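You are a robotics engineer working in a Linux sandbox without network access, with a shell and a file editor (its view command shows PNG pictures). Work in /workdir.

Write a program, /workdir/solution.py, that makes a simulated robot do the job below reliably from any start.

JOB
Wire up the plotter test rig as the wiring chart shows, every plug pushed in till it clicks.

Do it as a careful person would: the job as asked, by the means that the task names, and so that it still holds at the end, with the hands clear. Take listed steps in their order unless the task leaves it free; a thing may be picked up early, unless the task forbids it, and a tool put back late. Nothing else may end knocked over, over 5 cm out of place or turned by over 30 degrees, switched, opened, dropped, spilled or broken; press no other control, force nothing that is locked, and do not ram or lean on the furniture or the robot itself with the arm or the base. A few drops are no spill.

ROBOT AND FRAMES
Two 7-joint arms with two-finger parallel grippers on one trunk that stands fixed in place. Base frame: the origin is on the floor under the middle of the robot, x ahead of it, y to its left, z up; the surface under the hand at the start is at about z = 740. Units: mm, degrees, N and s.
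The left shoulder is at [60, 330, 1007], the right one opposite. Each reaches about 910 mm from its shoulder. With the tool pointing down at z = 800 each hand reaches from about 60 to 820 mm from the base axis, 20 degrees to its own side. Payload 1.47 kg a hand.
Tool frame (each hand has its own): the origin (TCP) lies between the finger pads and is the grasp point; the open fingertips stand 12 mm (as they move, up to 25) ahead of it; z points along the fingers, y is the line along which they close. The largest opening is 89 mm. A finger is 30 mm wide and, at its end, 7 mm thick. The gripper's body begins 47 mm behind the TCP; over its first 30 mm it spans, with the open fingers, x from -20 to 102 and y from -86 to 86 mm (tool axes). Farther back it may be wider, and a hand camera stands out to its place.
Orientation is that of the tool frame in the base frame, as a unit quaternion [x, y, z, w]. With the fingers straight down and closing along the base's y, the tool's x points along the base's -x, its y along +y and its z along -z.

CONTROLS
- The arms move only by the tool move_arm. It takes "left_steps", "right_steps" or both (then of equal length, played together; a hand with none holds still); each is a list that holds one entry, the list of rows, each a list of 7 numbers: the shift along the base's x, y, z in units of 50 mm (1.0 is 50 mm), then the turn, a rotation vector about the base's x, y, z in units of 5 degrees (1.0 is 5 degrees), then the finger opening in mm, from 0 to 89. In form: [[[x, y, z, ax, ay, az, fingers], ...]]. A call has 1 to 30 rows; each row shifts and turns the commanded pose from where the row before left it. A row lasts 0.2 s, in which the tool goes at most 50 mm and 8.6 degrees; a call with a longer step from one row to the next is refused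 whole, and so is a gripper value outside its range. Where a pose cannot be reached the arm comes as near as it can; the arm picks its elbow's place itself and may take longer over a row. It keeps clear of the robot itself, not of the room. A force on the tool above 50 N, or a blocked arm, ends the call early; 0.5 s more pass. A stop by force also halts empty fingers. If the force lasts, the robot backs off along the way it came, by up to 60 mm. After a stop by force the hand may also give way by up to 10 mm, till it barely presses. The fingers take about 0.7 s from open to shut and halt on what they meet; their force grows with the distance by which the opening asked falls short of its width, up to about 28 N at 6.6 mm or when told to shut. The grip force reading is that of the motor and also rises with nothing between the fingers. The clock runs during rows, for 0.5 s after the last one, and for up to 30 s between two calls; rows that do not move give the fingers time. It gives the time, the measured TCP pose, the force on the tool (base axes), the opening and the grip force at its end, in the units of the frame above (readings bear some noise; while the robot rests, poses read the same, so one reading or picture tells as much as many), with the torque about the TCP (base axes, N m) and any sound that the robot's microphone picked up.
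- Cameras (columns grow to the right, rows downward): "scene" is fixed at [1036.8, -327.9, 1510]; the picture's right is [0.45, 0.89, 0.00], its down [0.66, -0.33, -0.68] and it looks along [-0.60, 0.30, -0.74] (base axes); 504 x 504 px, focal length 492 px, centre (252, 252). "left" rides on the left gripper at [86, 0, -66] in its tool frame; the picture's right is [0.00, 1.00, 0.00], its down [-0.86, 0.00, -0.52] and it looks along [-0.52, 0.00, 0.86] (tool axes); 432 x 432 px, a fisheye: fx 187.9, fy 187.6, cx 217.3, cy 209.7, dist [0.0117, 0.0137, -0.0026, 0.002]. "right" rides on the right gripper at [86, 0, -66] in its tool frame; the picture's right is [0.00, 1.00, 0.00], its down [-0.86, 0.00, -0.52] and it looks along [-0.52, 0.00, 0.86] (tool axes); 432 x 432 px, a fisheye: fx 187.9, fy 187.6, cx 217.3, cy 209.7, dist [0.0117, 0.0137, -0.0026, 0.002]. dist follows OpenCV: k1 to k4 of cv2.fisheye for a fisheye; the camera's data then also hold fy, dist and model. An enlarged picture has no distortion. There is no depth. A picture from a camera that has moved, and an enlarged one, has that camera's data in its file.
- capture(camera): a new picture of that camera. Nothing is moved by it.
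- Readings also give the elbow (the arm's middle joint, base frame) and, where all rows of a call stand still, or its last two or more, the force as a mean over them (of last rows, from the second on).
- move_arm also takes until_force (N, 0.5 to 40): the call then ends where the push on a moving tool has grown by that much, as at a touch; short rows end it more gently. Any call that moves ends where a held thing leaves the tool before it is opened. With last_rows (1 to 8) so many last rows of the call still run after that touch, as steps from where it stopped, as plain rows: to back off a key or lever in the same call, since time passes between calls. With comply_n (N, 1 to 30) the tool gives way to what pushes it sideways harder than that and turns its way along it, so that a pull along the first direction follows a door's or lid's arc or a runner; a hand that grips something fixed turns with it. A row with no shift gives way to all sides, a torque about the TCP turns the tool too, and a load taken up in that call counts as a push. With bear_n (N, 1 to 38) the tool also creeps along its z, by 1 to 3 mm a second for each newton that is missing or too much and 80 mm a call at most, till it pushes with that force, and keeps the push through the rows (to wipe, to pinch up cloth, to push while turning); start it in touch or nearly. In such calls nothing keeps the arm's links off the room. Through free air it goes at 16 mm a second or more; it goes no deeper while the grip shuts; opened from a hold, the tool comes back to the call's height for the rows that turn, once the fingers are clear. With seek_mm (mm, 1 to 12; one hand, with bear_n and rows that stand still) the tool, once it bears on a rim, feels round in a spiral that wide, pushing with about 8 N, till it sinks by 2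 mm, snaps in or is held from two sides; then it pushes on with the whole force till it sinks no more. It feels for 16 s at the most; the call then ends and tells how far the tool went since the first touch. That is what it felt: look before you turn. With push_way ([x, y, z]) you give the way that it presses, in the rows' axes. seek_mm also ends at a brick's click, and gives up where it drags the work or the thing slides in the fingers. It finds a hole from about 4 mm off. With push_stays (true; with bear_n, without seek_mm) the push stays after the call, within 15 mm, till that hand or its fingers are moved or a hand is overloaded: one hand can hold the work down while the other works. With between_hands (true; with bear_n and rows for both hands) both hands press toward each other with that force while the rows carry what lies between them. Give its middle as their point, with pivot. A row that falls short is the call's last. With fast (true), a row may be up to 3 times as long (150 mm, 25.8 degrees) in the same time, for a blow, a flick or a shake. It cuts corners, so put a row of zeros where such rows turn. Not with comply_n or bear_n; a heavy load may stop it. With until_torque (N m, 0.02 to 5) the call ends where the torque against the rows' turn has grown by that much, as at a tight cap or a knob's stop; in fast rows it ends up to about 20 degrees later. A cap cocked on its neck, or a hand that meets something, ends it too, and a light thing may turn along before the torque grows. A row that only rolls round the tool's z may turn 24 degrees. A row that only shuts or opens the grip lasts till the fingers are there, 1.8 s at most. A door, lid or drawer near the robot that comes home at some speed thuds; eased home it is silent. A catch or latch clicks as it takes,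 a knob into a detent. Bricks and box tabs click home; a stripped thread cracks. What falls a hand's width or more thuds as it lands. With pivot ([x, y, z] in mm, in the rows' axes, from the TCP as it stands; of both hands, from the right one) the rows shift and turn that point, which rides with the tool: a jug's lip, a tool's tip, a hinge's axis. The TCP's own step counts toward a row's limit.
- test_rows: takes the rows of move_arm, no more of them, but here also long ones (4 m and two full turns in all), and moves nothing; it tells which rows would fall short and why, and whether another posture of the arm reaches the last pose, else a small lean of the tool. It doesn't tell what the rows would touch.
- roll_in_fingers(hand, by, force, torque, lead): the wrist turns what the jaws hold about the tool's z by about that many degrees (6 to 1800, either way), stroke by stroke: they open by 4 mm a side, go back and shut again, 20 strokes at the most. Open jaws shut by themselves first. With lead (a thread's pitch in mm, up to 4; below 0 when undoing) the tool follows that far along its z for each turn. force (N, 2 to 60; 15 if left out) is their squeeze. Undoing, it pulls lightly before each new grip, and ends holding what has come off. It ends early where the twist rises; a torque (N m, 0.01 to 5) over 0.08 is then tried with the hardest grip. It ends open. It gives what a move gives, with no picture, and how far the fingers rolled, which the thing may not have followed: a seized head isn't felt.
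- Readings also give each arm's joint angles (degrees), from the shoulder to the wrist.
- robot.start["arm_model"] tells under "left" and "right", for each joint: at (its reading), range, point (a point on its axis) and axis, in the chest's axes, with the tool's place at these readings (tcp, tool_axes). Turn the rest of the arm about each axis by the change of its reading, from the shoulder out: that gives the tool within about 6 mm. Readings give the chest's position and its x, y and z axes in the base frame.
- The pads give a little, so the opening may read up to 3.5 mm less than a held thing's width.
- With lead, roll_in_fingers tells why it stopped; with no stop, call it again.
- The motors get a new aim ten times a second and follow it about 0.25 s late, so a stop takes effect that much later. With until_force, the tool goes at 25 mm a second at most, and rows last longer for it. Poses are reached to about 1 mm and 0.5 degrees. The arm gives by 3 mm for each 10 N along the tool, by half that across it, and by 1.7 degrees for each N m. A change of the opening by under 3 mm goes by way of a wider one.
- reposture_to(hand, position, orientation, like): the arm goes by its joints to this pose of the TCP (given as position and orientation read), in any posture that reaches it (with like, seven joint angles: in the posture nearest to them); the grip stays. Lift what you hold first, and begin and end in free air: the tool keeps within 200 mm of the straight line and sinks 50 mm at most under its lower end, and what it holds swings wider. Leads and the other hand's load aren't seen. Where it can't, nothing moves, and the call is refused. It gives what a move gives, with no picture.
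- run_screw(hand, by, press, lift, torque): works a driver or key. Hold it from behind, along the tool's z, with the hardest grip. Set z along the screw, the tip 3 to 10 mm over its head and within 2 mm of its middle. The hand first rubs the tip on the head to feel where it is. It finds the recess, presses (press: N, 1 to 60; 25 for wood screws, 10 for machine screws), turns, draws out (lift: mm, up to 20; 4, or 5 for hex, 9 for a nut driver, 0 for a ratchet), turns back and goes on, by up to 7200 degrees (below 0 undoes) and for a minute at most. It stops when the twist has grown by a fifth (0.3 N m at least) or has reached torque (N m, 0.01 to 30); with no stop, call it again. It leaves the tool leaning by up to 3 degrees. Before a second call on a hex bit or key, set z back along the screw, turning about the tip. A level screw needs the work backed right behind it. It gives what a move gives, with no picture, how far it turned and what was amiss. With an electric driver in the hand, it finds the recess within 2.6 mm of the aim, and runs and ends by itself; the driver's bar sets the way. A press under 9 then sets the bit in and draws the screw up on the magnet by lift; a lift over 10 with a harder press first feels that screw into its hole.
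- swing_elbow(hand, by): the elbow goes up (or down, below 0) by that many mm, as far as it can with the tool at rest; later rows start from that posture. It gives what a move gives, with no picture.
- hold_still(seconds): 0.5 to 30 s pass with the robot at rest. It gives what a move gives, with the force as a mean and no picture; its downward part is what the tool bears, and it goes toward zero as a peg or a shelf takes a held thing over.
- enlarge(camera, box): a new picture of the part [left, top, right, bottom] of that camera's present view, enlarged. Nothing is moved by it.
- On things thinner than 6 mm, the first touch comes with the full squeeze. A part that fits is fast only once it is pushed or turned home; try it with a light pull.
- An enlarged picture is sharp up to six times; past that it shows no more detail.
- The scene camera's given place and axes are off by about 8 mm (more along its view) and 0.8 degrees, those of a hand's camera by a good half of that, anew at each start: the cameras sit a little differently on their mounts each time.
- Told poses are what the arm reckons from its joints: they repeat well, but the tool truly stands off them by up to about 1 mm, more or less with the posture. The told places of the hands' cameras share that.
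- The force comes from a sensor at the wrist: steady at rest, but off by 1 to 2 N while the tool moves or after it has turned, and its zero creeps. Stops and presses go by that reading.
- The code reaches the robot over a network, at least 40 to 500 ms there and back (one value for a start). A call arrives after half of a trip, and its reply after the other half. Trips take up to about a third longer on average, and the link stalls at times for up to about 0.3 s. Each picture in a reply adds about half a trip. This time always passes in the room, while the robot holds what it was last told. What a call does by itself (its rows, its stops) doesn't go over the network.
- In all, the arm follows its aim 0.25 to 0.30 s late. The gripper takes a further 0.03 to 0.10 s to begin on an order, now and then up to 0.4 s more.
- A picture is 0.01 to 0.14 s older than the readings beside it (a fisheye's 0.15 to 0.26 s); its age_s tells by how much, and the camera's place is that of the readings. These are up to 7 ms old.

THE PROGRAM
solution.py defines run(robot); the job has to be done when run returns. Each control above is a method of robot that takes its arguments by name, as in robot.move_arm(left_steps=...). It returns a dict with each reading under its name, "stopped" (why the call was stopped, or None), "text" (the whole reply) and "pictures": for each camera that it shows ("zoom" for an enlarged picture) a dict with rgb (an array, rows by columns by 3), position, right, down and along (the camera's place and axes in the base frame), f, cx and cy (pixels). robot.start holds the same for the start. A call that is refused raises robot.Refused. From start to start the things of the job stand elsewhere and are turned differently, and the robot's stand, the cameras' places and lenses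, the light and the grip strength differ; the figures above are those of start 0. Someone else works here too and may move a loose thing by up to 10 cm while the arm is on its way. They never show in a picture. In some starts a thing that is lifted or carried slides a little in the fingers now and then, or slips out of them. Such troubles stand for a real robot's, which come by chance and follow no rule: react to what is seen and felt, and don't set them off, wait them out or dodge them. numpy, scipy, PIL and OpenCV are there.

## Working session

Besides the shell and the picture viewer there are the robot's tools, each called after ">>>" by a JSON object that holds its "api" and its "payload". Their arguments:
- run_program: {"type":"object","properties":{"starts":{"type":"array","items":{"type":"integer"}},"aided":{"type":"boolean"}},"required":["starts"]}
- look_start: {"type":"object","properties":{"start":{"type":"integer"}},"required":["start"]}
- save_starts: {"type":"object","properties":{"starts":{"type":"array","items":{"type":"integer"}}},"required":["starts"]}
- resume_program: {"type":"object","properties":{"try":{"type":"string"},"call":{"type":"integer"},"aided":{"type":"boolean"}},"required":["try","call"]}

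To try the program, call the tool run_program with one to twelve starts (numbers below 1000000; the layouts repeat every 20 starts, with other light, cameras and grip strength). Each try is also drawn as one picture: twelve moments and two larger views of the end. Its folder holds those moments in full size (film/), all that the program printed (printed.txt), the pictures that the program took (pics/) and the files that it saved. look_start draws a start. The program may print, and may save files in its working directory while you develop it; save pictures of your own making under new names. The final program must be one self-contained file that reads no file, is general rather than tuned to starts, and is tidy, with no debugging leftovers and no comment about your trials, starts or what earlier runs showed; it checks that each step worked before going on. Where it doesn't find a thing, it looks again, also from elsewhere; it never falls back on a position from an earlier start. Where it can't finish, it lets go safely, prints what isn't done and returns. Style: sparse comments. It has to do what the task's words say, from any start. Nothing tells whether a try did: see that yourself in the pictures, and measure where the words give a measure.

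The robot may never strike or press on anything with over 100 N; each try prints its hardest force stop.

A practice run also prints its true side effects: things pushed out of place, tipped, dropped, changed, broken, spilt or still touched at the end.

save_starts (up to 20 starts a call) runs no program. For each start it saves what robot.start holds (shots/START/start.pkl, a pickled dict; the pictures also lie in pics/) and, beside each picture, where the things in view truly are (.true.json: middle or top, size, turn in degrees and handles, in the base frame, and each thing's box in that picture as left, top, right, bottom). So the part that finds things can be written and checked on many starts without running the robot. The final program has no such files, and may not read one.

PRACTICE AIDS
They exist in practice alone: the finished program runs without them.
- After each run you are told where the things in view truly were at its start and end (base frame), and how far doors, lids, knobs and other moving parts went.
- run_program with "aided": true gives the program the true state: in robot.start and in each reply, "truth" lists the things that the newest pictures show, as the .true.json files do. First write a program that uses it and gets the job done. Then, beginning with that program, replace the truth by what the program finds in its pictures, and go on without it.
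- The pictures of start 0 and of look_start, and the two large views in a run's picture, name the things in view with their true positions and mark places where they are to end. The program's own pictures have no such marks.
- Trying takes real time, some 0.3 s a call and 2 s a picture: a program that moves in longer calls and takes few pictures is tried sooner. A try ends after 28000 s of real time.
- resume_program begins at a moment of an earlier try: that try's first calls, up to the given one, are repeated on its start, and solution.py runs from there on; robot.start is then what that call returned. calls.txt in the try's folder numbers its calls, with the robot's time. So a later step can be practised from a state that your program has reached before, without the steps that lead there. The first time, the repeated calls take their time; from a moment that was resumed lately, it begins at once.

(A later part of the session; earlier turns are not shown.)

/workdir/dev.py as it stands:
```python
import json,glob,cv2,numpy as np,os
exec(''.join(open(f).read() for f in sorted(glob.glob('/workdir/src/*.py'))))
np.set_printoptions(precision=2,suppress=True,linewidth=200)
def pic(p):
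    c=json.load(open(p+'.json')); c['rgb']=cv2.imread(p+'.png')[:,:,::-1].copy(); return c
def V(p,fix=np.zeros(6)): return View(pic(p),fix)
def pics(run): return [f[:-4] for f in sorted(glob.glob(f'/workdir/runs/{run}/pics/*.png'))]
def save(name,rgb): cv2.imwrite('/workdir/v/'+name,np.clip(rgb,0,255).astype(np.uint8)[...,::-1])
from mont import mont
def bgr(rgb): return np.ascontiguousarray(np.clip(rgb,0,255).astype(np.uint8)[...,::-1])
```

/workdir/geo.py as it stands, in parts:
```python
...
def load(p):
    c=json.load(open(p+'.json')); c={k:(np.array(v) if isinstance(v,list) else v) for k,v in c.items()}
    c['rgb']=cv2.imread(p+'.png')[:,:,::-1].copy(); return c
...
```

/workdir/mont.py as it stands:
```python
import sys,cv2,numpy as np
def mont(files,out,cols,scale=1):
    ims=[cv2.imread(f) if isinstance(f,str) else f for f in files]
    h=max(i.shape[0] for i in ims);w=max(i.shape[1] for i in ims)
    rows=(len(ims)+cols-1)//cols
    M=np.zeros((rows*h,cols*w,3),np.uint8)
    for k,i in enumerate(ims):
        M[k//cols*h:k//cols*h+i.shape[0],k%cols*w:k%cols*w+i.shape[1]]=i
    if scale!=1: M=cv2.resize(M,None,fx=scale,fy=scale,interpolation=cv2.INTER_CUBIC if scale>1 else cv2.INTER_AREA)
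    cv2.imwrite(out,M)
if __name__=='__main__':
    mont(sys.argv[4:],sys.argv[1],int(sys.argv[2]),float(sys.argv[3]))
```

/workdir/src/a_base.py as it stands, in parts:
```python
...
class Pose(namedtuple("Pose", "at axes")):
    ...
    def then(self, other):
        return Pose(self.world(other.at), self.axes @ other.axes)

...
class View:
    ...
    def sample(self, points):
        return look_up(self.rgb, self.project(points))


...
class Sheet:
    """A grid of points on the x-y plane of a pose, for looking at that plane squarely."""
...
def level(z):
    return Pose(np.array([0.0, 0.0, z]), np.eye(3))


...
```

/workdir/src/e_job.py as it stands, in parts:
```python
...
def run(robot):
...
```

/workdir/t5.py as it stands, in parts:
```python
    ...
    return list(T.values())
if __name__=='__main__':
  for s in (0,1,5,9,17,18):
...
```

```bash
cd /workdir && ls runs/010_start1 && sed -n 1,175p runs/010_start0/log.txt | cut -c1-230
```

```text
calls.txt
film
film.png
log.txt
pics
printed.txt
solution.py
state.pkl
>survey []
  #1 t2 r n6 [349.6, -399.9, 1049.1] F [0.4, 0.0, 0.4] g 88.8     el [-33, -548, 1187]
  >find_rig []
    #2 t5 l n12 [480.5, 0.4, 1080.1] F [-0.1, -0.6, 0.2] g 88.8     el [145, 262, 1284]
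    #4 capture
    #5 t8 l n5 [543.0, 86.2, 970.6] F [-0.1, -0.8, 1.8] g 88.8     el [146, 300, 1290]
    #7 capture
  >measure_rig []
    #8 t11 l n8 [542.0, 60.5, 902.1] F [-0.4, -0.9, -0.3] g 88.8     el [203, 194, 1230]
    #10 enlarge
    #11 t14 l n5 [567.9, 76.0, 910.9] F [-0.3, -0.7, 0.0] g 88.8     el [240, 197, 1203]
    #13 enlarge
    #14 t18 l n9 [588.1, 90.9, 909.0] F [-0.2, -0.5, 0.6] g 88.8     el [284, 218, 1168]
    #16 enlarge
    #17 t21 l n5 [545.3, 127.0, 913.3] F [0.1, -0.5, 0.1] g 88.8     el [165, 283, 1281]
    #19 enlarge
    #20 t25 l n6 [477.0, 91.7, 893.7] F [0.6, -1.0, -0.1] g 88.8     el [100, 300, 1300]
    #22 enlarge
    #23 t29 l n10 [517.2, 78.0, 905.2] F [0.2, -0.2, -0.5] g 88.8     el [158, 259, 1279]
    #25 enlarge
  #26 t32 l n6 [543.8, 57.2, 901.1] F [-0.2, -0.6, -0.4] g 88.8     el [212, 201, 1228]
  #28 enlarge
  #30 enlarge
  #32 enlarge
  #33 t37 l n7 [524.7, 175.1, 1099.0] F [-0.3, -0.7, -0.5] g 88.8     el [146, 280, 1288]
  #35 enlarge
>wire []
  >connect [7]
    >pick [blue, 1, 1.00]
      >find_plugs [blue]
        #36 t41 l n7 [544.6, 84.2, 970.3] F [0.3, -0.5, 0.8] g 59.9     el [148, 299, 1290]
        #38 capture
        >close_look [left, blue, P([396.1 -55.5 746.5] [0.  0.  4.8])]
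          #40 enlarge
          fits 0.96 0.89 0.96 0.88
        <close_look [P([395.4 -55.2 746.2] [-0.3 -1.4  4.5]), V]
        >close_look [left, blue, P([462.5 -50.5 746.5] [0. 0. 4.])]
          #42 enlarge
          fits 0.97 0.81 0.97 0.81
        <close_look [P([461.2 -50.2 746.3] [-0.4 -0.8  4.4]), V]
      <find_plugs [P([395.4 -55.2 746.2] [-0.3 -1.4  4.5]), P([461.2 -50.2 746.3] [-0.4 -0.8  4.4])]
      >plugging_grip [P([461.2 -50.2 746.3] [-0.4 -0.8  4.4]), 1, 2.00]
      <plugging_grip G(left [462.1 -61.2 766.7] [ 4.4  0.  -0. ] o28 h[-11.    0.   20.2] sp155)
      >hover [G(left [462.1 -61.2 766.7] [ 4.4  0.  -0. ] o28 h[-11.    0.   20.2] sp155)]
        #43 t48 l n7 [461.2, -61.4, 836.7] F [0.0, -0.9, -0.1] g 40.0     el [175, 199, 1248]
      >close_look [left, blue, P([461.2 -50.2 746.3] [-0.4 -0.8  4.4])]
        #45 enlarge
        fits 0.97 0.58 0.96 0.58
      <close_look [P([461.1 -50.6 747.4] [-0.4  0.4  4.2]), V]
      >plugging_grip [P([461.1 -50.6 747.4] [-0.4  0.4  4.2]), 1, 5.00]
      <plugging_grip G(left [461.9 -61.6 769.7] [ 4.2  0.  -0. ] o28 h[-11.    0.   23.2] sp155)
      >close_on [G(left [461.9 -61.6 769.7] [ 4.2  0.  -0. ] o28 h[-11.    0.   23.2] sp155), 16.00]
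        #46 t50 l n3 [462.5, -61.6, 789.2] F [0.0, -1.0, 0.3] g 28.0     el [190, 185, 1232]
        #47 t51 l n4 [461.8, -61.6, 770.3] F [0.4, 0.4, -0.1] g 28.0 ['until_force']    el [195, 179, 1225]
        #48 t52 l n1 [461.9, -61.6, 770.8] F [0.5, 0.3, 0.7] g 16.0     el [195, 179, 1225]
      >lift [left, P([-11.    0.   23.2] [ 127.3 -127.3    0. ])]
        #49 t54 l n5 [462.9, -79.2, 793.2] F [0.2, -0.2, -0.7] g 16.0     el [192, 178, 1227]
    <pick P([-11.    0.   23.2] [ 127.3 -127.3    0. ])
    >plug_in [blue, 1, P([-11.    0.   23.2] [ 127.3 -127.3    0. ])]
      #50 t57 l n12 [524.4, 58.4, 802.0] F [0.1, -0.2, -0.2] g 16.0     el [201, 228, 1248]
      >line_up [blue, 1, P([-11.    0.   23.2] [ 127.3 -127.3    0. ])]
        #51 t58 l n1 [524.6, 59.4, 801.6] F [-0.1, -0.2, -0.2] g 16.0     el [201, 228, 1248]
        #52 t59 l n1 [524.6, 59.3, 801.6] F [0.0, -0.1, -0.2] g 16.0     el [201, 228, 1248]
        #53 enlarge
        >measure_hold [V, blue, P([-11.    0.   23.2] [ 127.3 -127.3    0. ])]
          fits 1.00
        <measure_hold P([-10.4   0.5  22.7] [ 126.6 -127.2   -1.3])
      <line_up [P([-10.4   0.5  22.7] [ 126.6 -127.2   -1.3]), P([524.6 101.  778.4] [ 0.   0.  -0.3])]
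      #54 t60 l n2 [524.8, 78.2, 800.9] F [0.2, -0.1, -0.7] g 16.0     el [200, 234, 1252]
      >push_home []
        #55 t64 l n3 [523.7, 91.2, 802.2] F [0.2, -0.9, 0.3] g 16.0 ['bear_n', 'seek_mm', 'push_way'] stopped in row 3 (left hand): it sank and bears again, or is held from two sides; the commanded pose is now the measured one sna
      <push_home True
    >let_go [left]
      #57 t66 l n4 [522.3, 92.5, 846.7] F [0.1, -0.2, -0.2] g 28.0     el [175, 258, 1272]
    >far_hold [7]
    <far_hold P([-10.   0.  16.] [ 108.9 -104.7   22.2])
    >retake [1, P([-10.   0.  16.] [ 108.9 -104.7   22.2])]
      #58 t68 l n5 [486.0, 80.8, 841.8] F [0.5, -0.6, -0.7] g 31.9     el [127, 263, 1289]
      >close_on [G(left [516.9  88.9 791. ] [-0.3  8.  31. ] o32 h[-10.   0.  16.] sp281), 20.20]
        #59 t69 l n3 [507.8, 86.4, 808.2] F [0.7, -0.5, 0.1] g 31.9     el [151, 235, 1274]
        #60 t70 l n1 [505.7, 86.0, 807.9] F [0.7, -0.6, -0.4] g 31.9     el [151, 235, 1274]
        #61 t71 l n1 [506.8, 85.4, 808.1] F [0.4, -0.7, -0.2] g 31.9     el [151, 235, 1274]
        #62 t72 l n5 [517.2, 89.3, 790.8] F [-0.4, 0.1, 0.2] g 31.9 ['until_force']    el [163, 221, 1264]
        #63 t74 l n1 [516.8, 89.4, 791.0] F [0.3, -0.2, 0.2] g 20.4     el [163, 221, 1264]
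      #64 t76 l n8 [517.0, 58.1, 790.3] F [0.3, 0.0, -0.1] g 19.9   pop  el [165, 210, 1258]
    >plug_in [blue, 7, P([-10.   0.  16.] [ 108.9 -104.7   22.2])]
      #65 t80 l n17 [771.9, 56.5, 792.0] F [-0.2, 0.1, -0.2] g 19.9     el [302, 203, 1124]
      >line_up [blue, 7, P([-10.   0.  16.] [ 108.9 -104.7   22.2])]
        #66 t81 l n1 [771.9, 56.4, 790.7] F [0.1, 0.4, -0.1] g 19.9     el [303, 203, 1124]
        #67 t82 l n1 [771.9, 56.4, 790.8] F [0.0, 0.2, -0.1] g 19.9     el [302, 203, 1124]
        #68 enlarge
        >measure_hold [V, blue, P([-10.   0.  16.] [ 108.9 -104.7   22.2])]
          fits 0.92
        <measure_hold P([-10.3   0.2  16.1] [ 109.9 -105.4   20.3])
      <line_up [P([-10.3   0.2  16.1] [ 109.9 -105.4   20.3]), P([779.5  99.7 779.1] [ 0.   0.  -0.3])]
      #69 t83 l n2 [772.1, 76.3, 791.4] F [-0.1, 0.0, 0.3] g 19.9     el [305, 213, 1129]
      #70 t84 l n1 [772.5, 74.3, 791.7] F [-0.1, 0.4, 0.2] g 19.9     el [304, 210, 1127]
      #71 t85 l n1 [773.0, 75.3, 791.6] F [0.1, 0.2, 0.1] g 19.9     el [305, 212, 1128]
      >push_home []
        #72 t89 l n3 [772.1, 89.6, 792.2] F [-0.7, -1.0, -0.4] g 19.9 ['bear_n', 'seek_mm', 'push_way'] stopped in row 3 (left hand): it sank and bears again, or is held from two sides; the commanded pose is now the measured one s
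      <push_home True
    >let_go [left, 32.00]
      #74 t91 l n3 [749.3, 85.4, 831.0] F [0.1, 0.3, 0.1] g 31.6     el [283, 228, 1175]
  >connect [1]
    >pick [blue, 1, -1.00]
      >find_plugs [blue]
        #75 t94 l n11 [544.3, 84.8, 970.2] F [-0.5, 0.7, 0.5] g 59.6     el [153, 321, 1289]
        #77 capture
        >close_look [left, blue, P([482.6  17.7 746.5] [ 0.   0.  39.6])]
          #79 enlarge
          fits 1.00 0.84 1.00 0.84
        <close_look [P([481.6  18.5 747.1] [-0.  -1.4 39.9]), V]
      <find_plugs [P([481.6  18.5 747.1] [-0.  -1.4 39.9])]
      >plugging_grip [P([481.6  18.5 747.1] [-0.  -1.4 39.9]), 1, 2.00]
      <plugging_grip G(left [491.1  13.  766.7] [59.9  0.  -0. ] o39 h[-11.    0.   20.2] sp181)
      >hover [G(left [491.1  13.  766.7] [59.9  0.  -0. ] o39 h[-11.    0.   20.2] sp181)]
        #80 t100 l n12 [491.5, 13.0, 836.3] F [-0.3, 0.3, 0.6] g 39.5     el [204, 261, 1258]
      >close_look [left, blue, P([481.6  18.5 747.1] [-0.  -1.4 39.9])]
        #82 enlarge
        fits 0.98 0.68 0.98 0.68
      <close_look [P([480.7  18.3 746.6] [ 0.2 -1.2 39.8]), V]
      >plugging_grip [P([480.7  18.3 746.6] [ 0.2 -1.2 39.8]), 1, 5.00]
      <plugging_grip G(left [490.2  12.7 769.7] [59.8  0.  -0. ] o39 h[-11.    0.   23.2] sp181)
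      >close_on [G(left [490.2  12.7 769.7] [59.8  0.  -0. ] o39 h[-11.    0.   23.2] sp181), 16.00]
        #83 t103 l n3 [490.2, 12.3, 789.3] F [-0.5, 0.6, 0.3] g 39.5     el [222, 252, 1244]
        #84 t104 l n4 [490.3, 13.1, 769.8] F [0.0, -0.3, 0.2] g 39.5 ['until_force']    el [232, 248, 1236]
        #85 t106 l n1 [490.5, 13.2, 770.1] F [0.0, 0.0, 0.2] g 6.4     el [232, 248, 1236]
        !close_on the fingers closed to 6 mm, not 16
      !pick the fingers closed to 6 mm, not 16
    !connect the fingers closed to 6 mm, not 16
  >recover [blue, None]
    >let_go [left]
      #87 t108 l n3 [491.1, 12.8, 815.5] F [-0.4, 0.2, -0.1] g 28.0     el [212, 258, 1252]
  >connect [1]
    >pick [blue, 1, -1.00]
      >find_plugs [blue]
        #88 t111 l n14 [543.2, 85.4, 969.7] F [0.2, 0.8, 0.4] g 59.9     el [150, 318, 1290]
        #90 capture
        >close_look [left, blue, P([463.9  34.2 746.5] [ 0.   0.  56.8])]
          #92 enlarge
          fits 0.98 0.76 0.98 0.76
        <close_look [P([462.4  35.1 746.3] [-1.2 -0.8 56.8]), V]
      <find_plugs [P([462.4  35.1 746.3] [-1.2 -0.8 56.8])]
      >plugging_grip [P([462.4  35.1 746.3] [-1.2 -0.8 56.8]), 1, 2.00]
      >shift [blue, [P([462.4  35.1 746.3] [-1.2 -0.8 56.8])]]
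        >shifting_grip [P([462.4  35.1 746.3] [-1.2 -0.8 56.8]), 1.50]
        !shift no blue plug can be gripped where it lies
      !pick no blue plug can be gripped where it lies
    !connect no blue plug can be gripped where it lies
  >recover [blue, None]
  >connect [1]
    >pick [blue, 1, -1.00]
      >find_plugs [blue]
        #93 t119 l n1 [544.9, 84.3, 969.4] F [0.2, 0.2, 0.4] g 59.9     el [153, 318, 1290]
        #95 capture
        >close_look [left, blue, P([464.2  34.  746.5] [ 0.  0. 56.])]
          #97 enlarge
          fits 0.98 0.78 0.98 0.71
        <close_look [P([462.5  35.  746.2] [-1.1 -1.2 56.7]), V]
      <find_plugs [P([462.5  35.  746.2] [-1.1 -1.2 56.7])]
      >plugging_grip [P([462.5  35.  746.2] [-1.1 -1.2 56.7]), 1, 2.00]
      >shift [blue, [P([462.5  35.  746.2] [-1.1 -1.2 56.7])]]
        >shifting_grip [P([462.5  35.  746.2] [-1.1 -1.2 56.7]), 1.50]
        !shift no blue plug can be gripped where it lies
      !pick no blue plug can be gripped where it lies
    !connect no blue plug can be gripped where it lies
  >recover [blue, None]
  >connect [1]
    >pick [blue, 1, -1.00]
      >find_plugs [blue]
        #98 t126 l n1 [544.1, 83.4, 969.5] F [-0.2, 0.2, 0.6] g 59.9     el [154, 318, 1289]
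        #100 capture
        >close_look [left, blue, P([464.   34.1 746.5] [ 0.   0.  56.1])]
          #102 enlarge
          fits 0.98 0.76 0.98 0.72
```

View /workdir/runs/010_start1/film.png

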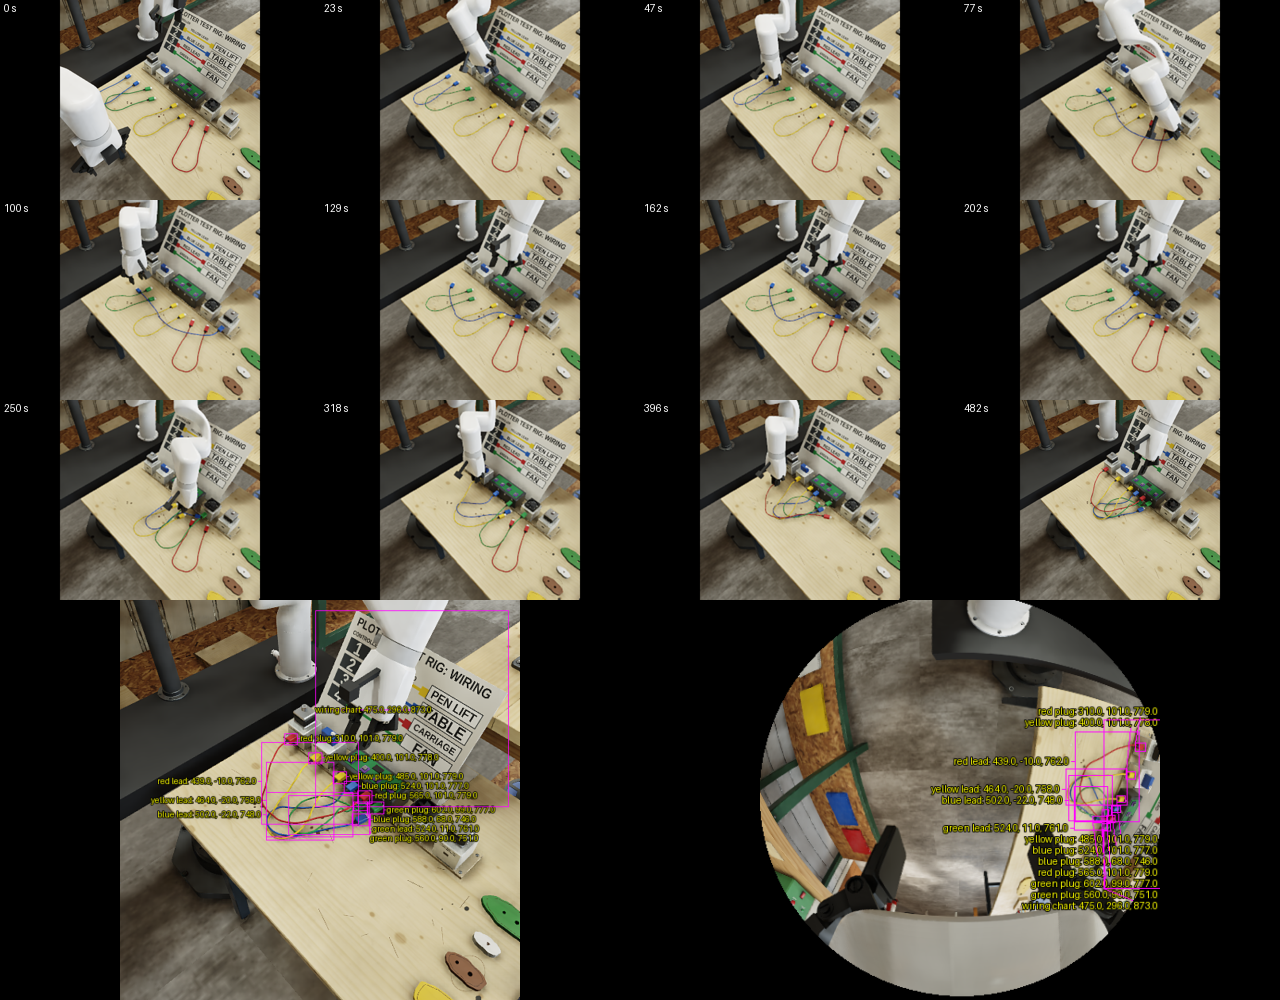

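```bash
cd /workdir && cat > lg.sh <<'E'
#!/bin/sh
# condensed log
grep -v "close_look\|fits \|>plugging_grip\|>measure_hold\|enlarge\|capture\|>push_home\|>find_plugs\|>line_up\|>hover\|>let_go\|>lift\|>close_on\|<pick\|!pick\|!connect\|>far_hold" runs/$1/log.txt | sed -e 's/stopped in row [0-9]* ([a-z]* hand): //; s/; the commanded pose is now the measured one//; s/ el \[.*//; s/\[.bear_n.*push_way.\]//; s/it sank and bears again, or is held from two sides/SANK/; s/  */ /g' | cut -c1-200
E
chmod +x lg.sh; ./lg.sh 010_start1 | sed -n '/^ *>connect \[6\]/,$p' | grep -v " l n1 " | head -190
```

```text
 >connect [6]
 >pick [green, 6, 1.00]
 #165 t202 l n6 [545.0, 84.2, 969.8] F [-0.1, 0.1, -0.3] g 60.2 
 <find_plugs [P([406.9 39.5 747.7] [ 1.4 -1.2 -20.6]), P([453.1 12.4 747.3] [ 0.3 -0. -23.5])]
 <plugging_grip G(left [447.9 0.5 767.9] [-23.5 5. -0. ] o28 h[-11. 0. 22.5] sp200)
 #172 t208 l n8 [445.6, -5.1, 838.1] F [-0.3, 0.0, -0.1] g 40.0 
 <plugging_grip G(left [448.6 0.5 767.9] [-23.5 5. -0. ] o28 h[-11. 0. 22.5] sp200)
 #175 t211 l n3 [447.6, -1.9, 787.2] F [-0.2, 0.0, 0.0] g 28.2 
 #179 t214 l n4 [449.1, 0.4, 768.6] F [0.0, 0.0, 0.0] g 28.2 ['until_force'] 
 #181 t217 l n5 [442.0, -15.5, 791.8] F [0.0, 0.1, -0.3] g 16.0 
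 >plug_in [green, 6, P([-11. 0. 22.5] [ 124.7 -124.7 -5.4])]
 #182 t221 l n17 [690.3, 57.2, 800.1] F [-0.1, -0.1, -0.1] g 16.0 
 <measure_hold P([-10.3 -0.1 21.8] [ 124.8 -124.6 -4.7])
 <line_up [P([-10.3 -0.1 21.8] [ 124.8 -124.6 -4.7]), P([689.8 101.1 778.8] [0. 0. 0.1])]
 #186 t224 l n2 [688.9, 76.8, 800.2] F [-0.1, -0.1, -0.1] g 16.0 
 #190 t230 l n3 [688.5, 90.5, 802.2] F [0.5, -2.1, -0.3] g 16.0 SANK snap [-0.4, 7.8, 1.4]
 <push_home True
 #192 t233 l n4 [687.1, 90.8, 846.5] F [0.1, -0.2, -0.4] g 28.2 
 >connect [3]
 >pick [green, 3, -1.00]
 #193 t235 l n6 [544.5, 83.8, 970.3] F [0.0, 0.0, -0.3] g 60.2 
 <find_plugs [P([409.4 44.7 746.8] [-0.5 -0.9 47. ])]
 <plugging_grip G(left [417.4 37.2 766.7] [47. 0. -0.] o28 h[-11. 0. 20.2] sp254)
 #198 t240 l n10 [417.2, 37.1, 837.4] F [0.3, -0.3, 0.0] g 40.0 
 <plugging_grip G(left [418.1 37.1 766.7] [46.9 0. -0. ] o28 h[-11. 0. 20.2] sp253)
 #201 t242 l n3 [418.0, 36.9, 786.0] F [-0.1, -0.3, 0.0] g 28.2 
 #202 t243 l n4 [418.2, 36.9, 766.8] F [0.1, 0.1, 0.0] g 28.2 ['until_force'] 
 #204 t246 l n5 [431.9, 24.9, 790.4] F [0.0, 0.1, -0.3] g 16.0 
 >plug_in [green, 3, P([-11. 0. 20.2] [ 127.3 -127.3 0. ])]
 #205 t249 l n13 [604.7, 58.8, 799.5] F [0.1, 0.3, -0.1] g 16.0 
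 <measure_hold P([-10.9 -0.1 18.6] [-126.9 127.7 0.3])
 <line_up [P([-10.9 -0.1 18.6] [-126.9 127.7 0.3]), P([605. 101. 778.8] [0. 0. 0.1])]
 #209 t252 l n2 [604.6, 78.3, 797.5] F [0.1, 0.1, 0.0] g 16.0 
 #210 t260 l n3 [606.1, 91.3, 798.7] F [0.7, -2.4, -0.1] g 16.0 SANK snap [1.0, 7.0, 1.0]
 <push_home True
 #212 t263 l n4 [608.2, 93.7, 843.9] F [0.1, 0.0, -0.1] g 28.2 
 >connect [5]
 >pick [yellow, 5, -1.00]
 #213 t265 l n7 [545.5, 83.6, 970.0] F [0.1, 0.4, -0.1] g 60.2 
 <find_plugs [P([551.3 61.2 747.8] [ -0.5 -0.2 -13.8]), P([615. 45.8 746.7] [ -0.8 1.7 -12. ])]
 <plugging_grip G(left [548.2 48.7 767.9] [-13.8 5. -0. ] o28 h[-11. 0. 22.5] sp146)
 #220 t270 l n7 [546.5, 42.6, 837.1] F [0.0, 0.3, 0.0] g 40.0 
 <plugging_grip G(left [548.9 50.3 769.7] [-13.8 0. -0. ] o28 h[-11. 0. 23.2] sp153)
 #223 t272 l n3 [548.5, 50.2, 790.5] F [0.3, 0.3, 0.8] g 28.2 
 #225 t275 l n5 [549.2, 50.1, 769.2] F [-0.3, -0.5, 1.8] g 28.2 ['until_force'] 
 #227 t277 l n5 [544.8, 33.4, 791.7] F [-0.2, -0.1, -0.6] g 16.0 
 >plug_in [yellow, 5, P([-11. 0. 23.2] [ 127.3 -127.3 0. ])]
 #228 t281 l n13 [400.0, 58.0, 802.0] F [0.0, 0.1, 0.0] g 16.0 
 <measure_hold P([-10.9 -0.3 21.5] [-126.1 126.1 -2.4])
 !line_up the plug does not go in as it is held
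 !plug_in the plug does not go in as it is held
 >recover [yellow, P([-10.9 -0.3 21.5] [-126.1 126.1 -2.4])]
 >lay_down [left, yellow, P([-10.9 -0.3 21.5] [-126.1 126.1 -2.4])]
 #232 t284 l n5 [400.2, 18.7, 790.2] F [-0.1, -0.1, -0.4] g 16.0 
 #233 t286 l n6 [400.6, 19.6, 769.8] F [0.2, 0.2, 0.2] g 16.0 ['until_force'] the force on the tool changed by as much as was asked; the commanded pose now lies on the row's line, as far along as th 
 #235 t288 l n3 [399.9, 21.8, 814.3] F [-0.1, -0.1, -0.1] g 28.2 
 >connect [5]
 >pick [yellow, 5, -1.00]
 #236 t290 l n8 [545.6, 83.8, 970.9] F [0.3, -0.1, 0.1] g 60.2 
 <find_plugs [P([614.9 45.2 746.9] [ -2.7 -22. -11.1]), P([397.8 32.2 746.7] [-0.3 -0.8 43.7])]
 <plugging_grip G(left [406.8 22.9 767.9] [43.7 5. -0. ] o28 h[-11. 0. 22.5] sp231)
 #243 t296 l n10 [410.5, 18.0, 837.0] F [0.1, -0.3, 0.0] g 40.0 
 <plugging_grip G(left [407.9 23. 767.9] [43.4 5. -0. ] o28 h[-11. 0. 22.5] sp230)
 #246 t299 l n4 [409.6, 20.9, 788.2] F [0.1, -0.2, 0.1] g 28.2 
 #248 t301 l n4 [407.4, 23.1, 767.4] F [-0.3, -0.1, 0.2] g 28.2 ['until_force'] 
 #250 t304 l n5 [420.0, 10.1, 790.7] F [0.1, 0.1, -0.3] g 16.0 
 >plug_in [yellow, 5, P([-11. 0. 22.5] [ 124.7 -124.7 -5.4])]
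 #251 t306 l n10 [400.0, 56.7, 800.6] F [0.2, 0.2, 0.0] g 16.3 
 <measure_hold P([-11.2 -0.2 21.3] [ 124.1 -125.5 -5.2])
 <line_up [P([-11.2 -0.2 21.3] [ 124.1 -125.5 -5.2]), P([400. 100.7 778.9] [0. 0. 0.1])]
 #255 t309 l n2 [399.6, 75.7, 799.4] F [0.2, 0.0, 0.0] g 16.0 
 #256 t318 l n3 [399.0, 89.5, 799.7] F [-0.1, -1.0, 0.4] g 16.0 SANK snap [-0.8, 6.1, 0.3]
 <push_home True
 #258 t320 l n3 [397.7, 86.6, 844.6] F [0.0, 0.4, 0.2] g 28.2 
 >connect [0]
 >pick [yellow, 0, 1.00]
 #259 t322 l n7 [546.0, 85.2, 970.3] F [0.4, 0.3, 0.2] g 60.2 
 <find_plugs [P([615.5 45.4 746.6] [ -1. 1.1 -15.9])]
 <plugging_grip G(left [612.5 34.8 766.7] [-15.9 0. -0. ] o28 h[-11. 0. 20.2] sp90)
 #264 t327 l n6 [611.5, 34.1, 836.2] F [-0.1, 0.2, 0.2] g 40.0 
 <plugging_grip G(left [612.9 34.2 769.7] [-15.6 0. -0. ] o28 h[-11. 0. 23.2] sp89)
 #267 t329 l n3 [613.2, 34.2, 790.8] F [0.1, 0.3, 0.5] g 28.2 
 #270 t332 l n5 [613.3, 34.5, 769.9] F [0.0, -0.1, 0.3] g 28.2 ['until_force'] 
 #272 t335 l n5 [608.1, 16.6, 793.0] F [0.0, 0.1, -0.4] g 16.0 
 >plug_in [yellow, 0, P([-11. 0. 23.2] [ 127.3 -127.3 0. ])]
 #273 t338 l n11 [484.5, 59.1, 801.6] F [1.0, -0.4, -0.3] g 16.0 
 <measure_hold P([-11.4 -0.3 22.6] [ 126.8 -127.2 -0.3])
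 <line_up [P([-11.4 -0.3 22.6] [ 126.8 -127.2 -0.3]), P([485. 100.8 778.9] [0. 0. 0.1])]
 #277 t341 l n2 [485.0, 77.4, 801.7] F [1.2, -0.6, -0.3] g 16.0 
 #278 t345 l n3 [485.0, 91.1, 803.2] F [0.4, -1.5, 0.3] g 16.0 SANK snap [0.0, 8.1, 1.6]
 <push_home True
 #280 t348 l n3 [485.2, 94.3, 848.1] F [2.4, -1.3, -1.7] g 28.5 
 >connect [4]
 >pick [red, 4, -1.00]
 #281 t349 l n5 [544.9, 83.9, 970.2] F [0.4, -0.1, -0.2] g 59.5 
 <find_plugs [P([731.3 76.4 746.8] [-21. 107.2 13.4]), P([670.3 52.1 745.9] [ 0.9 0. 22.1])]
 <plugging_grip G(left [675.2 40.1 767.9] [22.1 5. -0. ] o28 h[-11. 0. 22.5] sp20)
 #288 t355 l n8 [678.1, 34.9, 838.4] F [0.1, -0.1, 0.2] g 39.7 
 <plugging_grip G(left [674.7 41.5 769.7] [21.8 0. -0. ] o28 h[-11. 0. 23.2] sp37)
 #291 t358 l n3 [676.0, 41.3, 791.4] F [0.2, 0.4, 1.9] g 27.5 
 #294 t361 l n4 [675.7, 40.8, 773.3] F [0.7, 0.2, 5.1] g 27.5 ['until_force'] pop 
 #296 t365 l n5 [680.8, 24.7, 792.0] F [0.0, -0.2, -0.3] g 16.6 
 >plug_in [red, 4, P([-11. 0. 23.2] [ 127.3 -127.3 0. ])]
 #297 t367 l n24 [633.1, 30.5, 830.7] F [-0.2, 1.0, -1.2] g 16.3 the held thing left the tool 
 !plug_in the left arm did not get there (the held thing left the tool)
 >recover [red, None]
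 >lay_down [left, red, P([-11. 0. 19.] [ 127.3 -127.3 0. ])]
 #298 t368 l n4 [611.6, 16.2, 789.4] F [0.2, 0.0, 0.2] g 16.0 
 #299 t370 l n6 [610.9, 17.8, 774.9] F [-0.2, 0.3, 0.4] g 16.0 ['until_force'] the force on the tool changed by as much as was asked; the commanded pose now lies on the row's line, as far along as th 
 #301 t373 l n3 [610.5, 18.1, 820.3] F [-0.2, -0.1, 0.1] g 28.2 
 >connect [4]
 >pick [red, 4, -1.00]
 #302 t374 l n6 [544.9, 83.8, 969.6] F [-0.3, 0.2, -0.2] g 60.2 
 <find_plugs [P([611. 42.8 749.5] [ 7.1 12.2 10.1]), P([730.7 77.1 747. ] [-13. 108.6 12.3])]
 <plugging_grip G(left [613.1 30. 767.9] [ 9.3 5. -0. ] o28 h[-11. 0. 22.5] sp73)
 #309 t380 l n6 [613.9, 24.2, 837.1] F [-0.4, -0.3, -0.1] g 40.0 
 <plugging_grip G(left [612.2 33.3 769.7] [ 9.5 0. -0. ] o28 h[-11. 0. 23.2] sp89)
 #312 t382 l n3 [612.0, 32.9, 789.8] F [-0.2, 0.2, 0.3] g 28.2 
 #313 t384 l n5 [611.8, 34.0, 769.7] F [-0.5, -0.6, 1.5] g 28.2 ['until_force'] 
 #315 t386 l n5 [615.2, 15.6, 792.4] F [0.0, 0.0, -0.3] g 16.3 
 >plug_in [red, 4, P([-11. 0. 23.2] [ 127.3 -127.3 0. ])]
 #316 t391 l n20 [309.3, 59.1, 802.6] F [-0.1, -0.1, -0.2] g 16.0 
 <measure_hold P([-7.9 -0. 17.4] [-123.9 123.1 -7.4])
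 !line_up the plug does not go in as it is held
 !plug_in the plug does not go in as it is held
 >recover [red, P([-7.9 -0. 17.4] [-123.9 123.1 -7.4])]
 >lay_down [left, red, P([-7.9 -0. 17.4] [-123.9 123.1 -7.4])]
 #320 t394 l n3 [325.7, 23.5, 786.2] F [0.0, 0.0, -0.3] g 16.0 
 #321 t396 l n6 [325.8, 23.7, 767.1] F [-0.1, 0.1, 0.5] g 16.0 ['until_force'] the force on the tool changed by as much as was asked; the commanded pose now lies on the row's line, as far along as th 
 #323 t398 l n3 [324.8, 29.5, 811.3] F [0.0, -0.2, -0.1] g 28.2 
 >connect [4]
 >pick [red, 4, -1.00]
 #324 t400 l n9 [546.2, 84.9, 970.7] F [0.3, -0.1, -0.3] g 60.2 
 <find_plugs [P([324.1 31.4 746.6] [-1.3 1.4 25.6]), P([632.3 60.7 746.2] [ -1.7 -3.6 -55.3])]
 <plugging_grip G(left [329.7 19.8 767.9] [25.6 5. -0. ] o28 h[-11. 0. 22.5] sp284)
 #331 t406 l n8 [332.0, 13.6, 838.5] F [0.0, -0.4, 0.0] g 40.0 
 <plugging_grip G(left [330.8 20. 767.9] [25. 5. -0.] o28 h[-11. 0. 22.5] sp283)
 #334 t408 l n3 [331.1, 18.4, 786.8] F [-0.1, -0.3, 0.0] g 28.2 
 #338 t412 l n5 [330.1, 20.4, 767.2] F [0.0, 0.0, -0.1] g 28.2 ['until_force'] 
 #340 t415 l n5 [337.6, 3.4, 790.8] F [-0.1, 0.1, -0.4] g 16.0 
 >plug_in [red, 4, P([-11. 0. 22.5] [ 124.7 -124.7 -5.4])]
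 #341 t417 l n8 [309.9, 57.5, 800.5] F [0.1, 0.0, -0.3] g 16.3 
 <measure_hold P([-10.2 0.1 21.8] [-124.6 125.7 -3.4])
 !line_up the plug does not go in as it is held
 !plug_in the plug does not go in as it is held
 >recover [red, P([-10.2 0.1 21.8] [-124.6 125.7 -3.4])]
 >lay_down [left, red, P([-10.2 0.1 21.8] [-124.6 125.7 -3.4])]
 #345 t421 l n6 [370.0, 20.5, 790.3] F [-0.1, 0.1, -0.3] g 16.3 
 #346 t422 l n6 [370.4, 19.3, 770.5] F [0.1, 0.1, 0.7] g 16.3 ['until_force'] the force on the tool changed by as much as was asked; the commanded pose now lies on the row's line, as far along as th 
 #348 t425 l n3 [370.8, 23.3, 814.9] F [-0.1, 0.0, -0.3] g 28.2 
 >connect [4]
 >pick [red, 4, -1.00]
 #349 t427 l n8 [545.7, 84.4, 971.0] F [0.0, 0.2, -0.3] g 60.2 
 <find_plugs [P([627.6 58.2 746.5] [ -1.2 -4. -54.3]), P([368.6 30.3 747.2] [-1.3 -1.3 7.4])]
 <plugging_grip G(left [370.3 17.4 767.9] [ 7.4 5. -0. ] o28 h[-11. 0. 22.5] sp258)
 #356 t432 l n7 [371.4, 11.5, 837.4] F [-0.1, -0.2, -0.5] g 40.0 
 <plugging_grip G(left [371.2 17.1 767.9] [ 6.7 5. -0. ] o28 h[-11. 0. 22.5] sp257)
 #359 t435 l n3 [370.8, 15.0, 788.5] F [-0.2, -0.1, -0.1] g 28.2 
 #362 t438 l n5 [371.1, 17.0, 768.0] F [0.0, -0.1, 0.0] g 28.2 ['until_force'] 
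 #364 t440 l n5 [373.5, -1.1, 791.0] F [-0.1, 0.0, -0.2] g 16.0 
 >plug_in [red, 4, P([-11. 0. 22.5] [ 124.7 -124.7 -5.4])]
 #365 t443 l n9 [310.1, 56.6, 800.3] F [0.0, 0.1, 0.0] g 16.0 
 <measure_hold P([-11.1 -0.2 21.5] [ 124.7 -124.7 -5.7])
 <line_up [P([-11.1 -0.2 21.5] [ 124.7 -124.7 -5.7]), P([310.1 100.6 778.8] [0. 0. 0.1])]
 #369 t446 l n2 [309.7, 75.8, 799.7] F [0.0, -0.1, -0.1] g 16.0 
 #371 t450 l n3 [310.0, 89.3, 801.0] F [0.0, -1.0, 0.2] g 16.0 SANK snap [-0.1, 7.1, 1.3]
 <push_home True
 #373 t453 l n3 [309.9, 88.5, 846.3] F [-0.1, 0.0, -0.1] g 28.2 
 >connect [2]
 >pick [red, 2, 1.00]
 #374 t455 l n9 [545.9, 84.7, 970.6] F [0.2, 0.1, -0.2] g 60.2 
 <find_plugs [P([626.4 56.3 746.2] [ -1.5 -5.3 -48.7])]
 <plugging_grip G(left [621.8 52.2 767.9] [-48.8 -5. -0. ] o22 h[-8. 0. 20.8] sp81)
 #379 t460 l n10 [626.6, 55.3, 837.4] F [-0.1, 0.2, 0.3] g 40.0 
 <plugging_grip G(left [618.9 47.7 767.9] [-48.2 0. -4. ] o22 h[-11. 0. 21.4] sp73)
 #382 t463 l n4 [619.8, 47.2, 787.7] F [0.0, 0.1, 0.4] g 22.1 
 #383 t464 l n4 [618.7, 48.2, 767.6] F [0.2, 0.0, 0.0] g 22.1 ['until_force'] 
 #385 t467 l n5 [605.2, 35.8, 791.4] F [0.1, 0.0, -0.2] g 16.3 
 >plug_in [red, 2, P([-11. 0. 21.4] [ 127.3 -127.3 0. ])]
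 #386 t469 l n11 [566.2, 58.5, 801.0] F [0.2, 0.2, 0.2] g 16.3 
 <measure_hold P([-10.1 -0.5 19.7] [-127.1 126.9 1.3])
 <line_up [P([-10.1 -0.5 19.7] [-127.1 126.9 1.3]), P([565. 100.9 778.8] [0. 0. 0.1])]
 #390 t472 l n2 [563.9, 78.3, 798.6] F [0.0, -1.0, 0.3] g 16.3 
 #393 t478 l n3 [564.5, 91.7, 800.6] F [0.5, -1.7, -0.3] g 16.3 SANK snap [-0.1, 8.1, 1.7]
 <push_home True
 #395 t480 l n3 [564.4, 95.4, 845.4] F [-0.1, 0.0, -0.1] g 28.2 
#396 t482 l n6 [545.2, 83.6, 970.6] F [0.2, -0.3, -0.3] g 28.2 
rig P([545.1 114.4 740.1] [0. 0. 0.1]) [ -60. -20. 20. 60. -235. -145. 145. 235.] [-4.81, -2.64, -8.86, 0.16, 0.06, 0.09] {2: 'red', 4: 'red', 0: 'yellow', 5: 'yellow', 3: 'green', 6: 'green', 1: 'blu
```

```bash
cd /workdir && cat > ov.py <<'E'
from dev import *
import sys,pickle
def state(run):
    s=pickle.load(open(f'runs/{run}/state.pkl','rb')); return Pose(*s['rig']),s['fix'],s
def overviews(run,skip=2):
    rig,fix,_=state(run); out=[]; last=None
    for p in [p for p in pics(run) if p.endswith('left')][1+skip:]:
        v=V(p,fix); sh=Sheet(rig.then(level(5)),(-340,340),(-290,30),1.1)
        im=bgr(v.sample(sh.points))
        if last is not None and (np.abs(cv2.blur(im,(3,3)).astype(int)-last).max(-1)>45).sum()<60: continue
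        last=cv2.blur(im,(3,3)).astype(int)
        cv2.putText(im,run[4:]+' '+p.split('/')[-1][:-5],(4,285),0,.5,(255,255,255),1); out.append(im)
    return out
if __name__=='__main__':
    mont([im for r in sys.argv[1:] for im in overviews(r)],'v/a.png',3,1)
E
python3 ov.py 010_start0 010_start1
```

```text
(no output)
```

View /workdir/v/a.png

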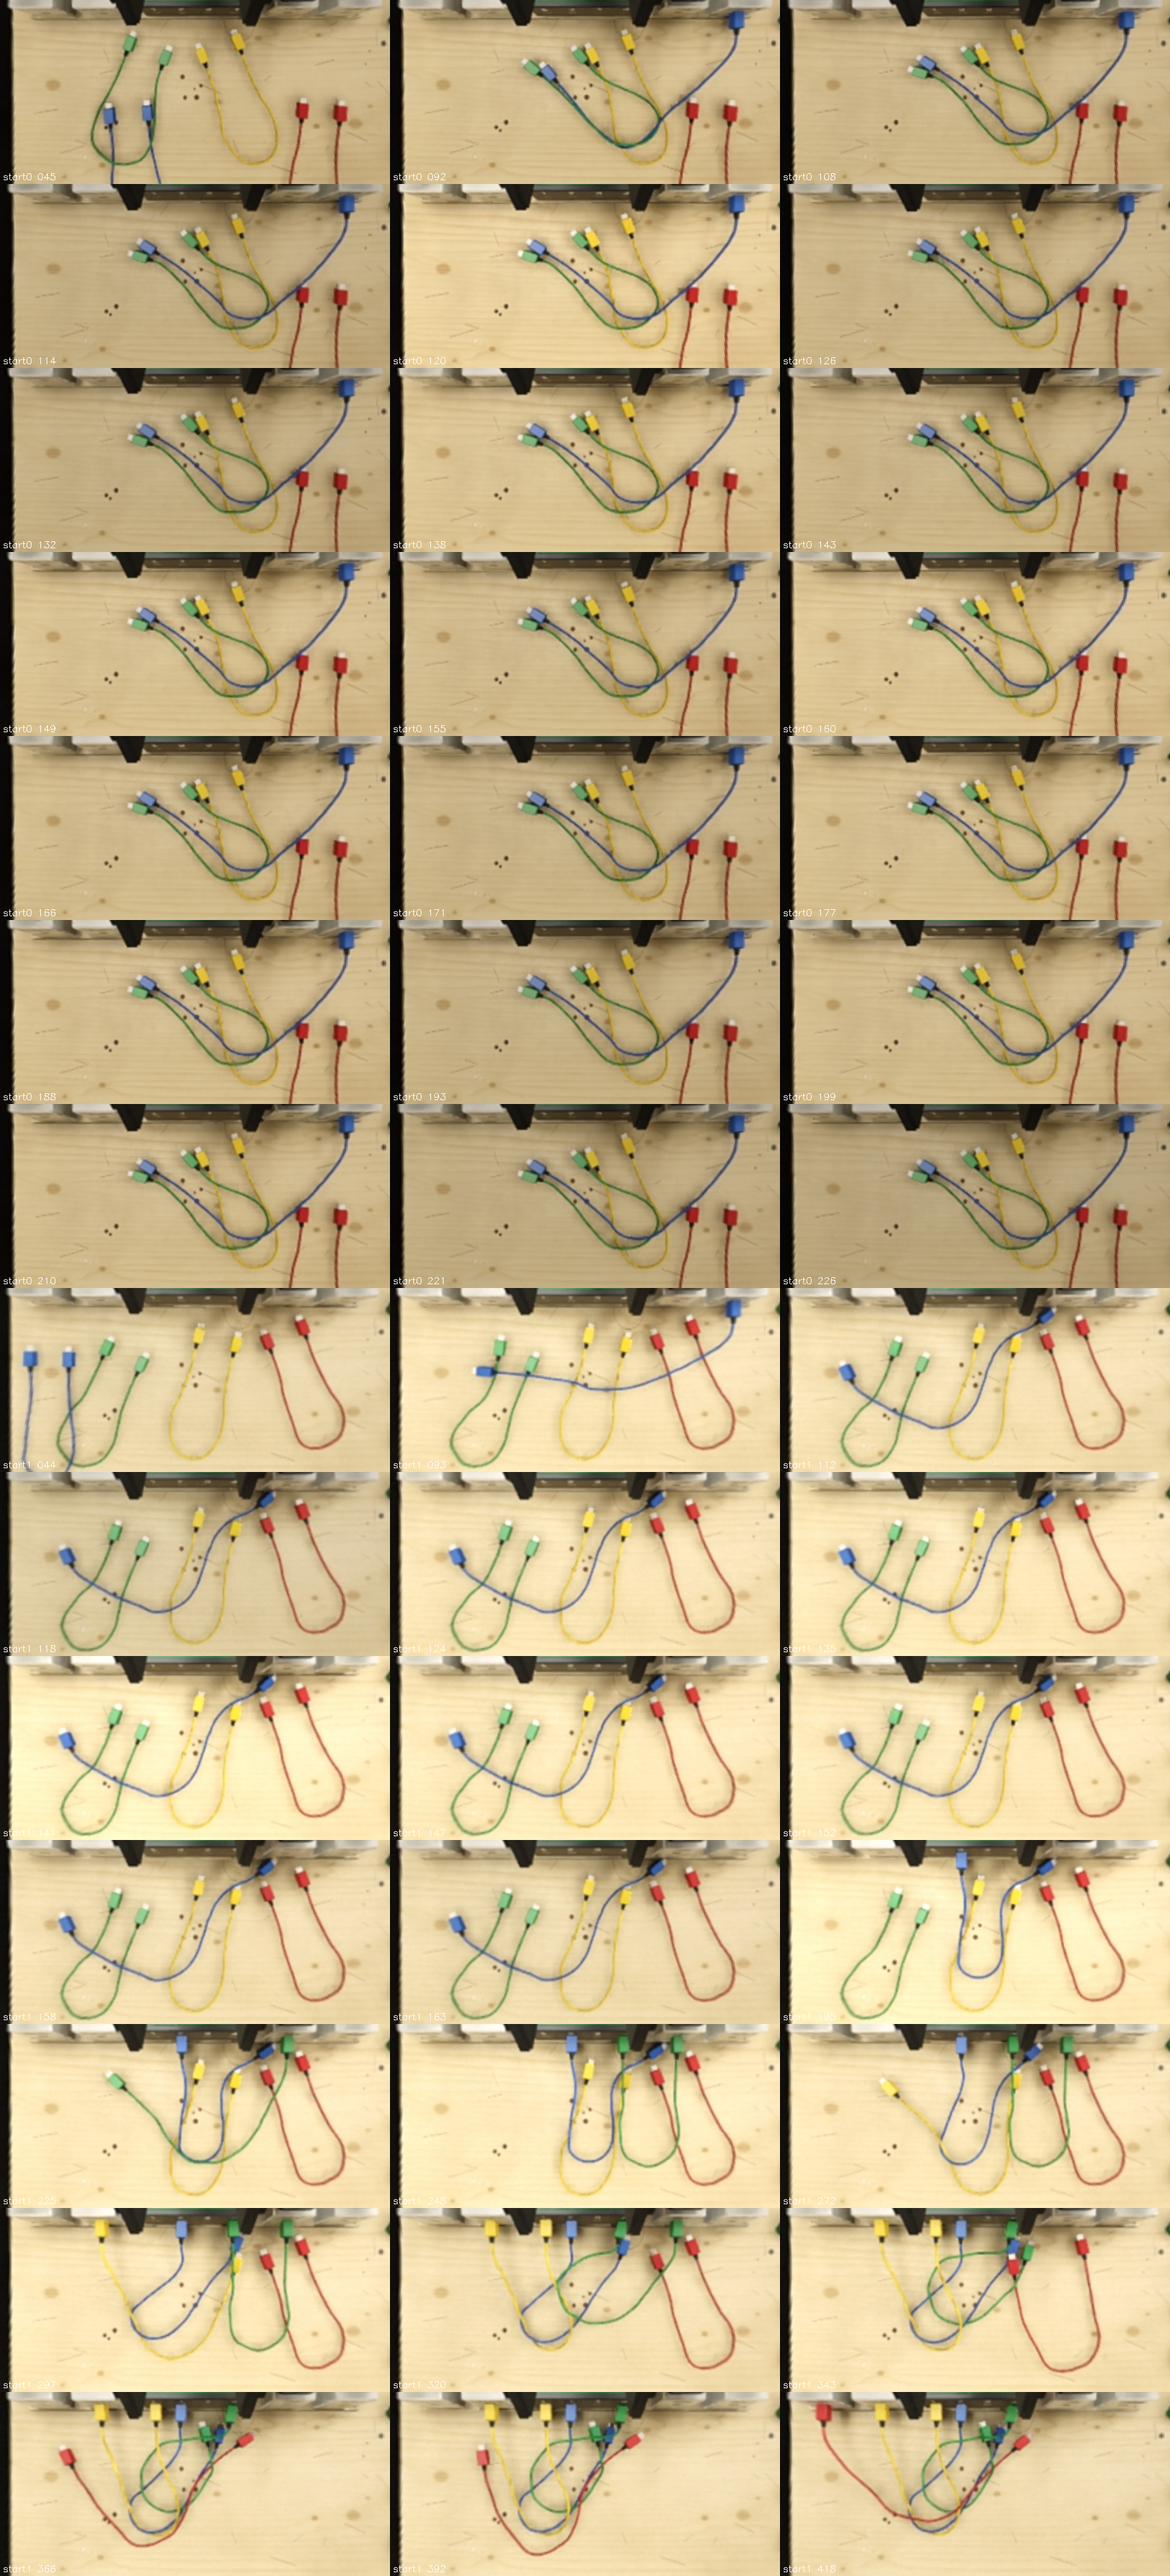

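```bash
cd /workdir && grep -n "pop" runs/010_start1/log.txt | cut -c1-160; ./lg.sh 010_start1 | sed -n '/^ *>connect \[1\]/,$p' | head -24; python3 - <<'E'
from dev import *
P=pics('010_start1')
print([p.split('/')[-1] for p in P][10:40])
P0=pics('010_start0')
sel=[p for p in P if p.split('/')[-1][:3] in ('095','099','100','098','101','102')]
print(sel)
print([p.split('/')[-1] for p in P0][10:30])
E
```

```text
85:      #64 t73 l n8 [517.7, 58.2, 791.3] F [-0.2, -0.2, -0.1] g 20.5   pop  el [113, 148, 1237]
130:          #88 t110 l n13 [324.6, 5.2, 789.0] F [0.0, 0.4, 0.0] g 16.0   pop  el [138, 266, 1287]
617:        #294 t361 l n4 [675.7, 40.8, 773.3] F [0.7, 0.2, 5.1] g 27.5 ['until_force']  pop  el [312, 232, 1132]
 >connect [1]
 >pick [blue, 1, -1.00]
 #76 t92 l n11 [545.8, 84.5, 969.8] F [-0.1, 0.1, -0.1] g 59.5 
 <find_plugs [P([371.6 -0.6 746.3] [-2.5 -5.4 85.6])]
 >shift [blue, [P([371.6 -0.6 746.3] [-2.5 -5.4 85.6])]]
 >shifting_grip [P([371.6 -0.6 746.3] [-2.5 -5.4 85.6]), 1.50]
 <shifting_grip G(left [365.6 -0.2 766.2] [85.6 0. -0. ] o30 h[ 6. 0. 19.7] sp266)
 #81 t100 l n15 [365.6, 0.2, 836.7] F [0.1, -0.3, 0.1] g 39.7 
 #82 t101 l n3 [365.3, -0.2, 785.0] F [0.1, 0.1, 0.0] g 29.4 
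 #83 t102 l n1 [365.8, 0.0, 787.5] F [-0.3, -0.3, -0.1] g 29.4 
 #84 t103 l n1 [365.8, -0.0, 786.0] F [-0.1, -0.5, 0.1] g 29.4 
 #85 t104 l n4 [364.9, 0.1, 766.2] F [-0.3, 0.2, 0.1] g 29.4 ['until_force'] 
 #86 t105 l n1 [364.8, 0.1, 766.2] F [0.0, 0.1, 0.1] g 16.3 
 #87 t107 l n5 [383.5, -1.4, 788.8] F [0.1, 0.2, -0.2] g 16.0 
 >lay_down [left, blue, P([ 6. 0. 19.7] [ 127.3 -127.3 0. ])]
 #88 t110 l n13 [324.6, 5.2, 789.0] F [0.0, 0.4, 0.0] g 16.0 pop 
 #89 t112 l n6 [325.9, 5.5, 765.5] F [0.0, 0.2, 0.4] g 16.0 ['until_force'] the force on the tool changed by as much as was asked; the commanded pose now lies on the row's line, as far along as th 
 #91 t114 l n3 [324.8, 4.8, 810.4] F [0.0, 0.0, -0.3] g 28.2 
 >connect [1]
 >pick [blue, 1, -1.00]
 #92 t117 l n10 [545.4, 83.5, 970.7] F [0.0, -0.1, 0.1] g 60.2 
 <find_plugs [P([667. 96.1 747.3] [ 12.1 25.8 -50.1])]
 >shift [blue, [P([667. 96.1 747.3] [ 12.1 25.8 -50.1])]]
 >shifting_grip [P([667. 96.1 747.3] [ 12.1 25.8 -50.1]), 1.50]
['029_zoom', '033_zoom', '035_zoom', '037_zoom', '041_zoom', '044_left', '047_zoom', '049_zoom', '052_zoom', '062_zoom', '080_zoom', '093_left', '095_zoom', '112_left', '115_zoom', '118_left', '120_zoom', '124_left', '126_zoom', '130_left', '132_zoom', '135_left', '138_zoom', '141_left', '143_zoom', '147_left', '149_zoom', '152_left', '154_zoom', '158_left']
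['/workdir/runs/010_start1/pics/095_zoom']
['030_zoom', '033_zoom', '035_zoom', '038_zoom', '041_zoom', '045_left', '047_zoom', '049_zoom', '053_zoom', '062_zoom', '081_zoom', '092_left', '094_zoom', '098_zoom', '108_left', '110_zoom', '114_left', '116_zoom', '120_left', '122_zoom']
```

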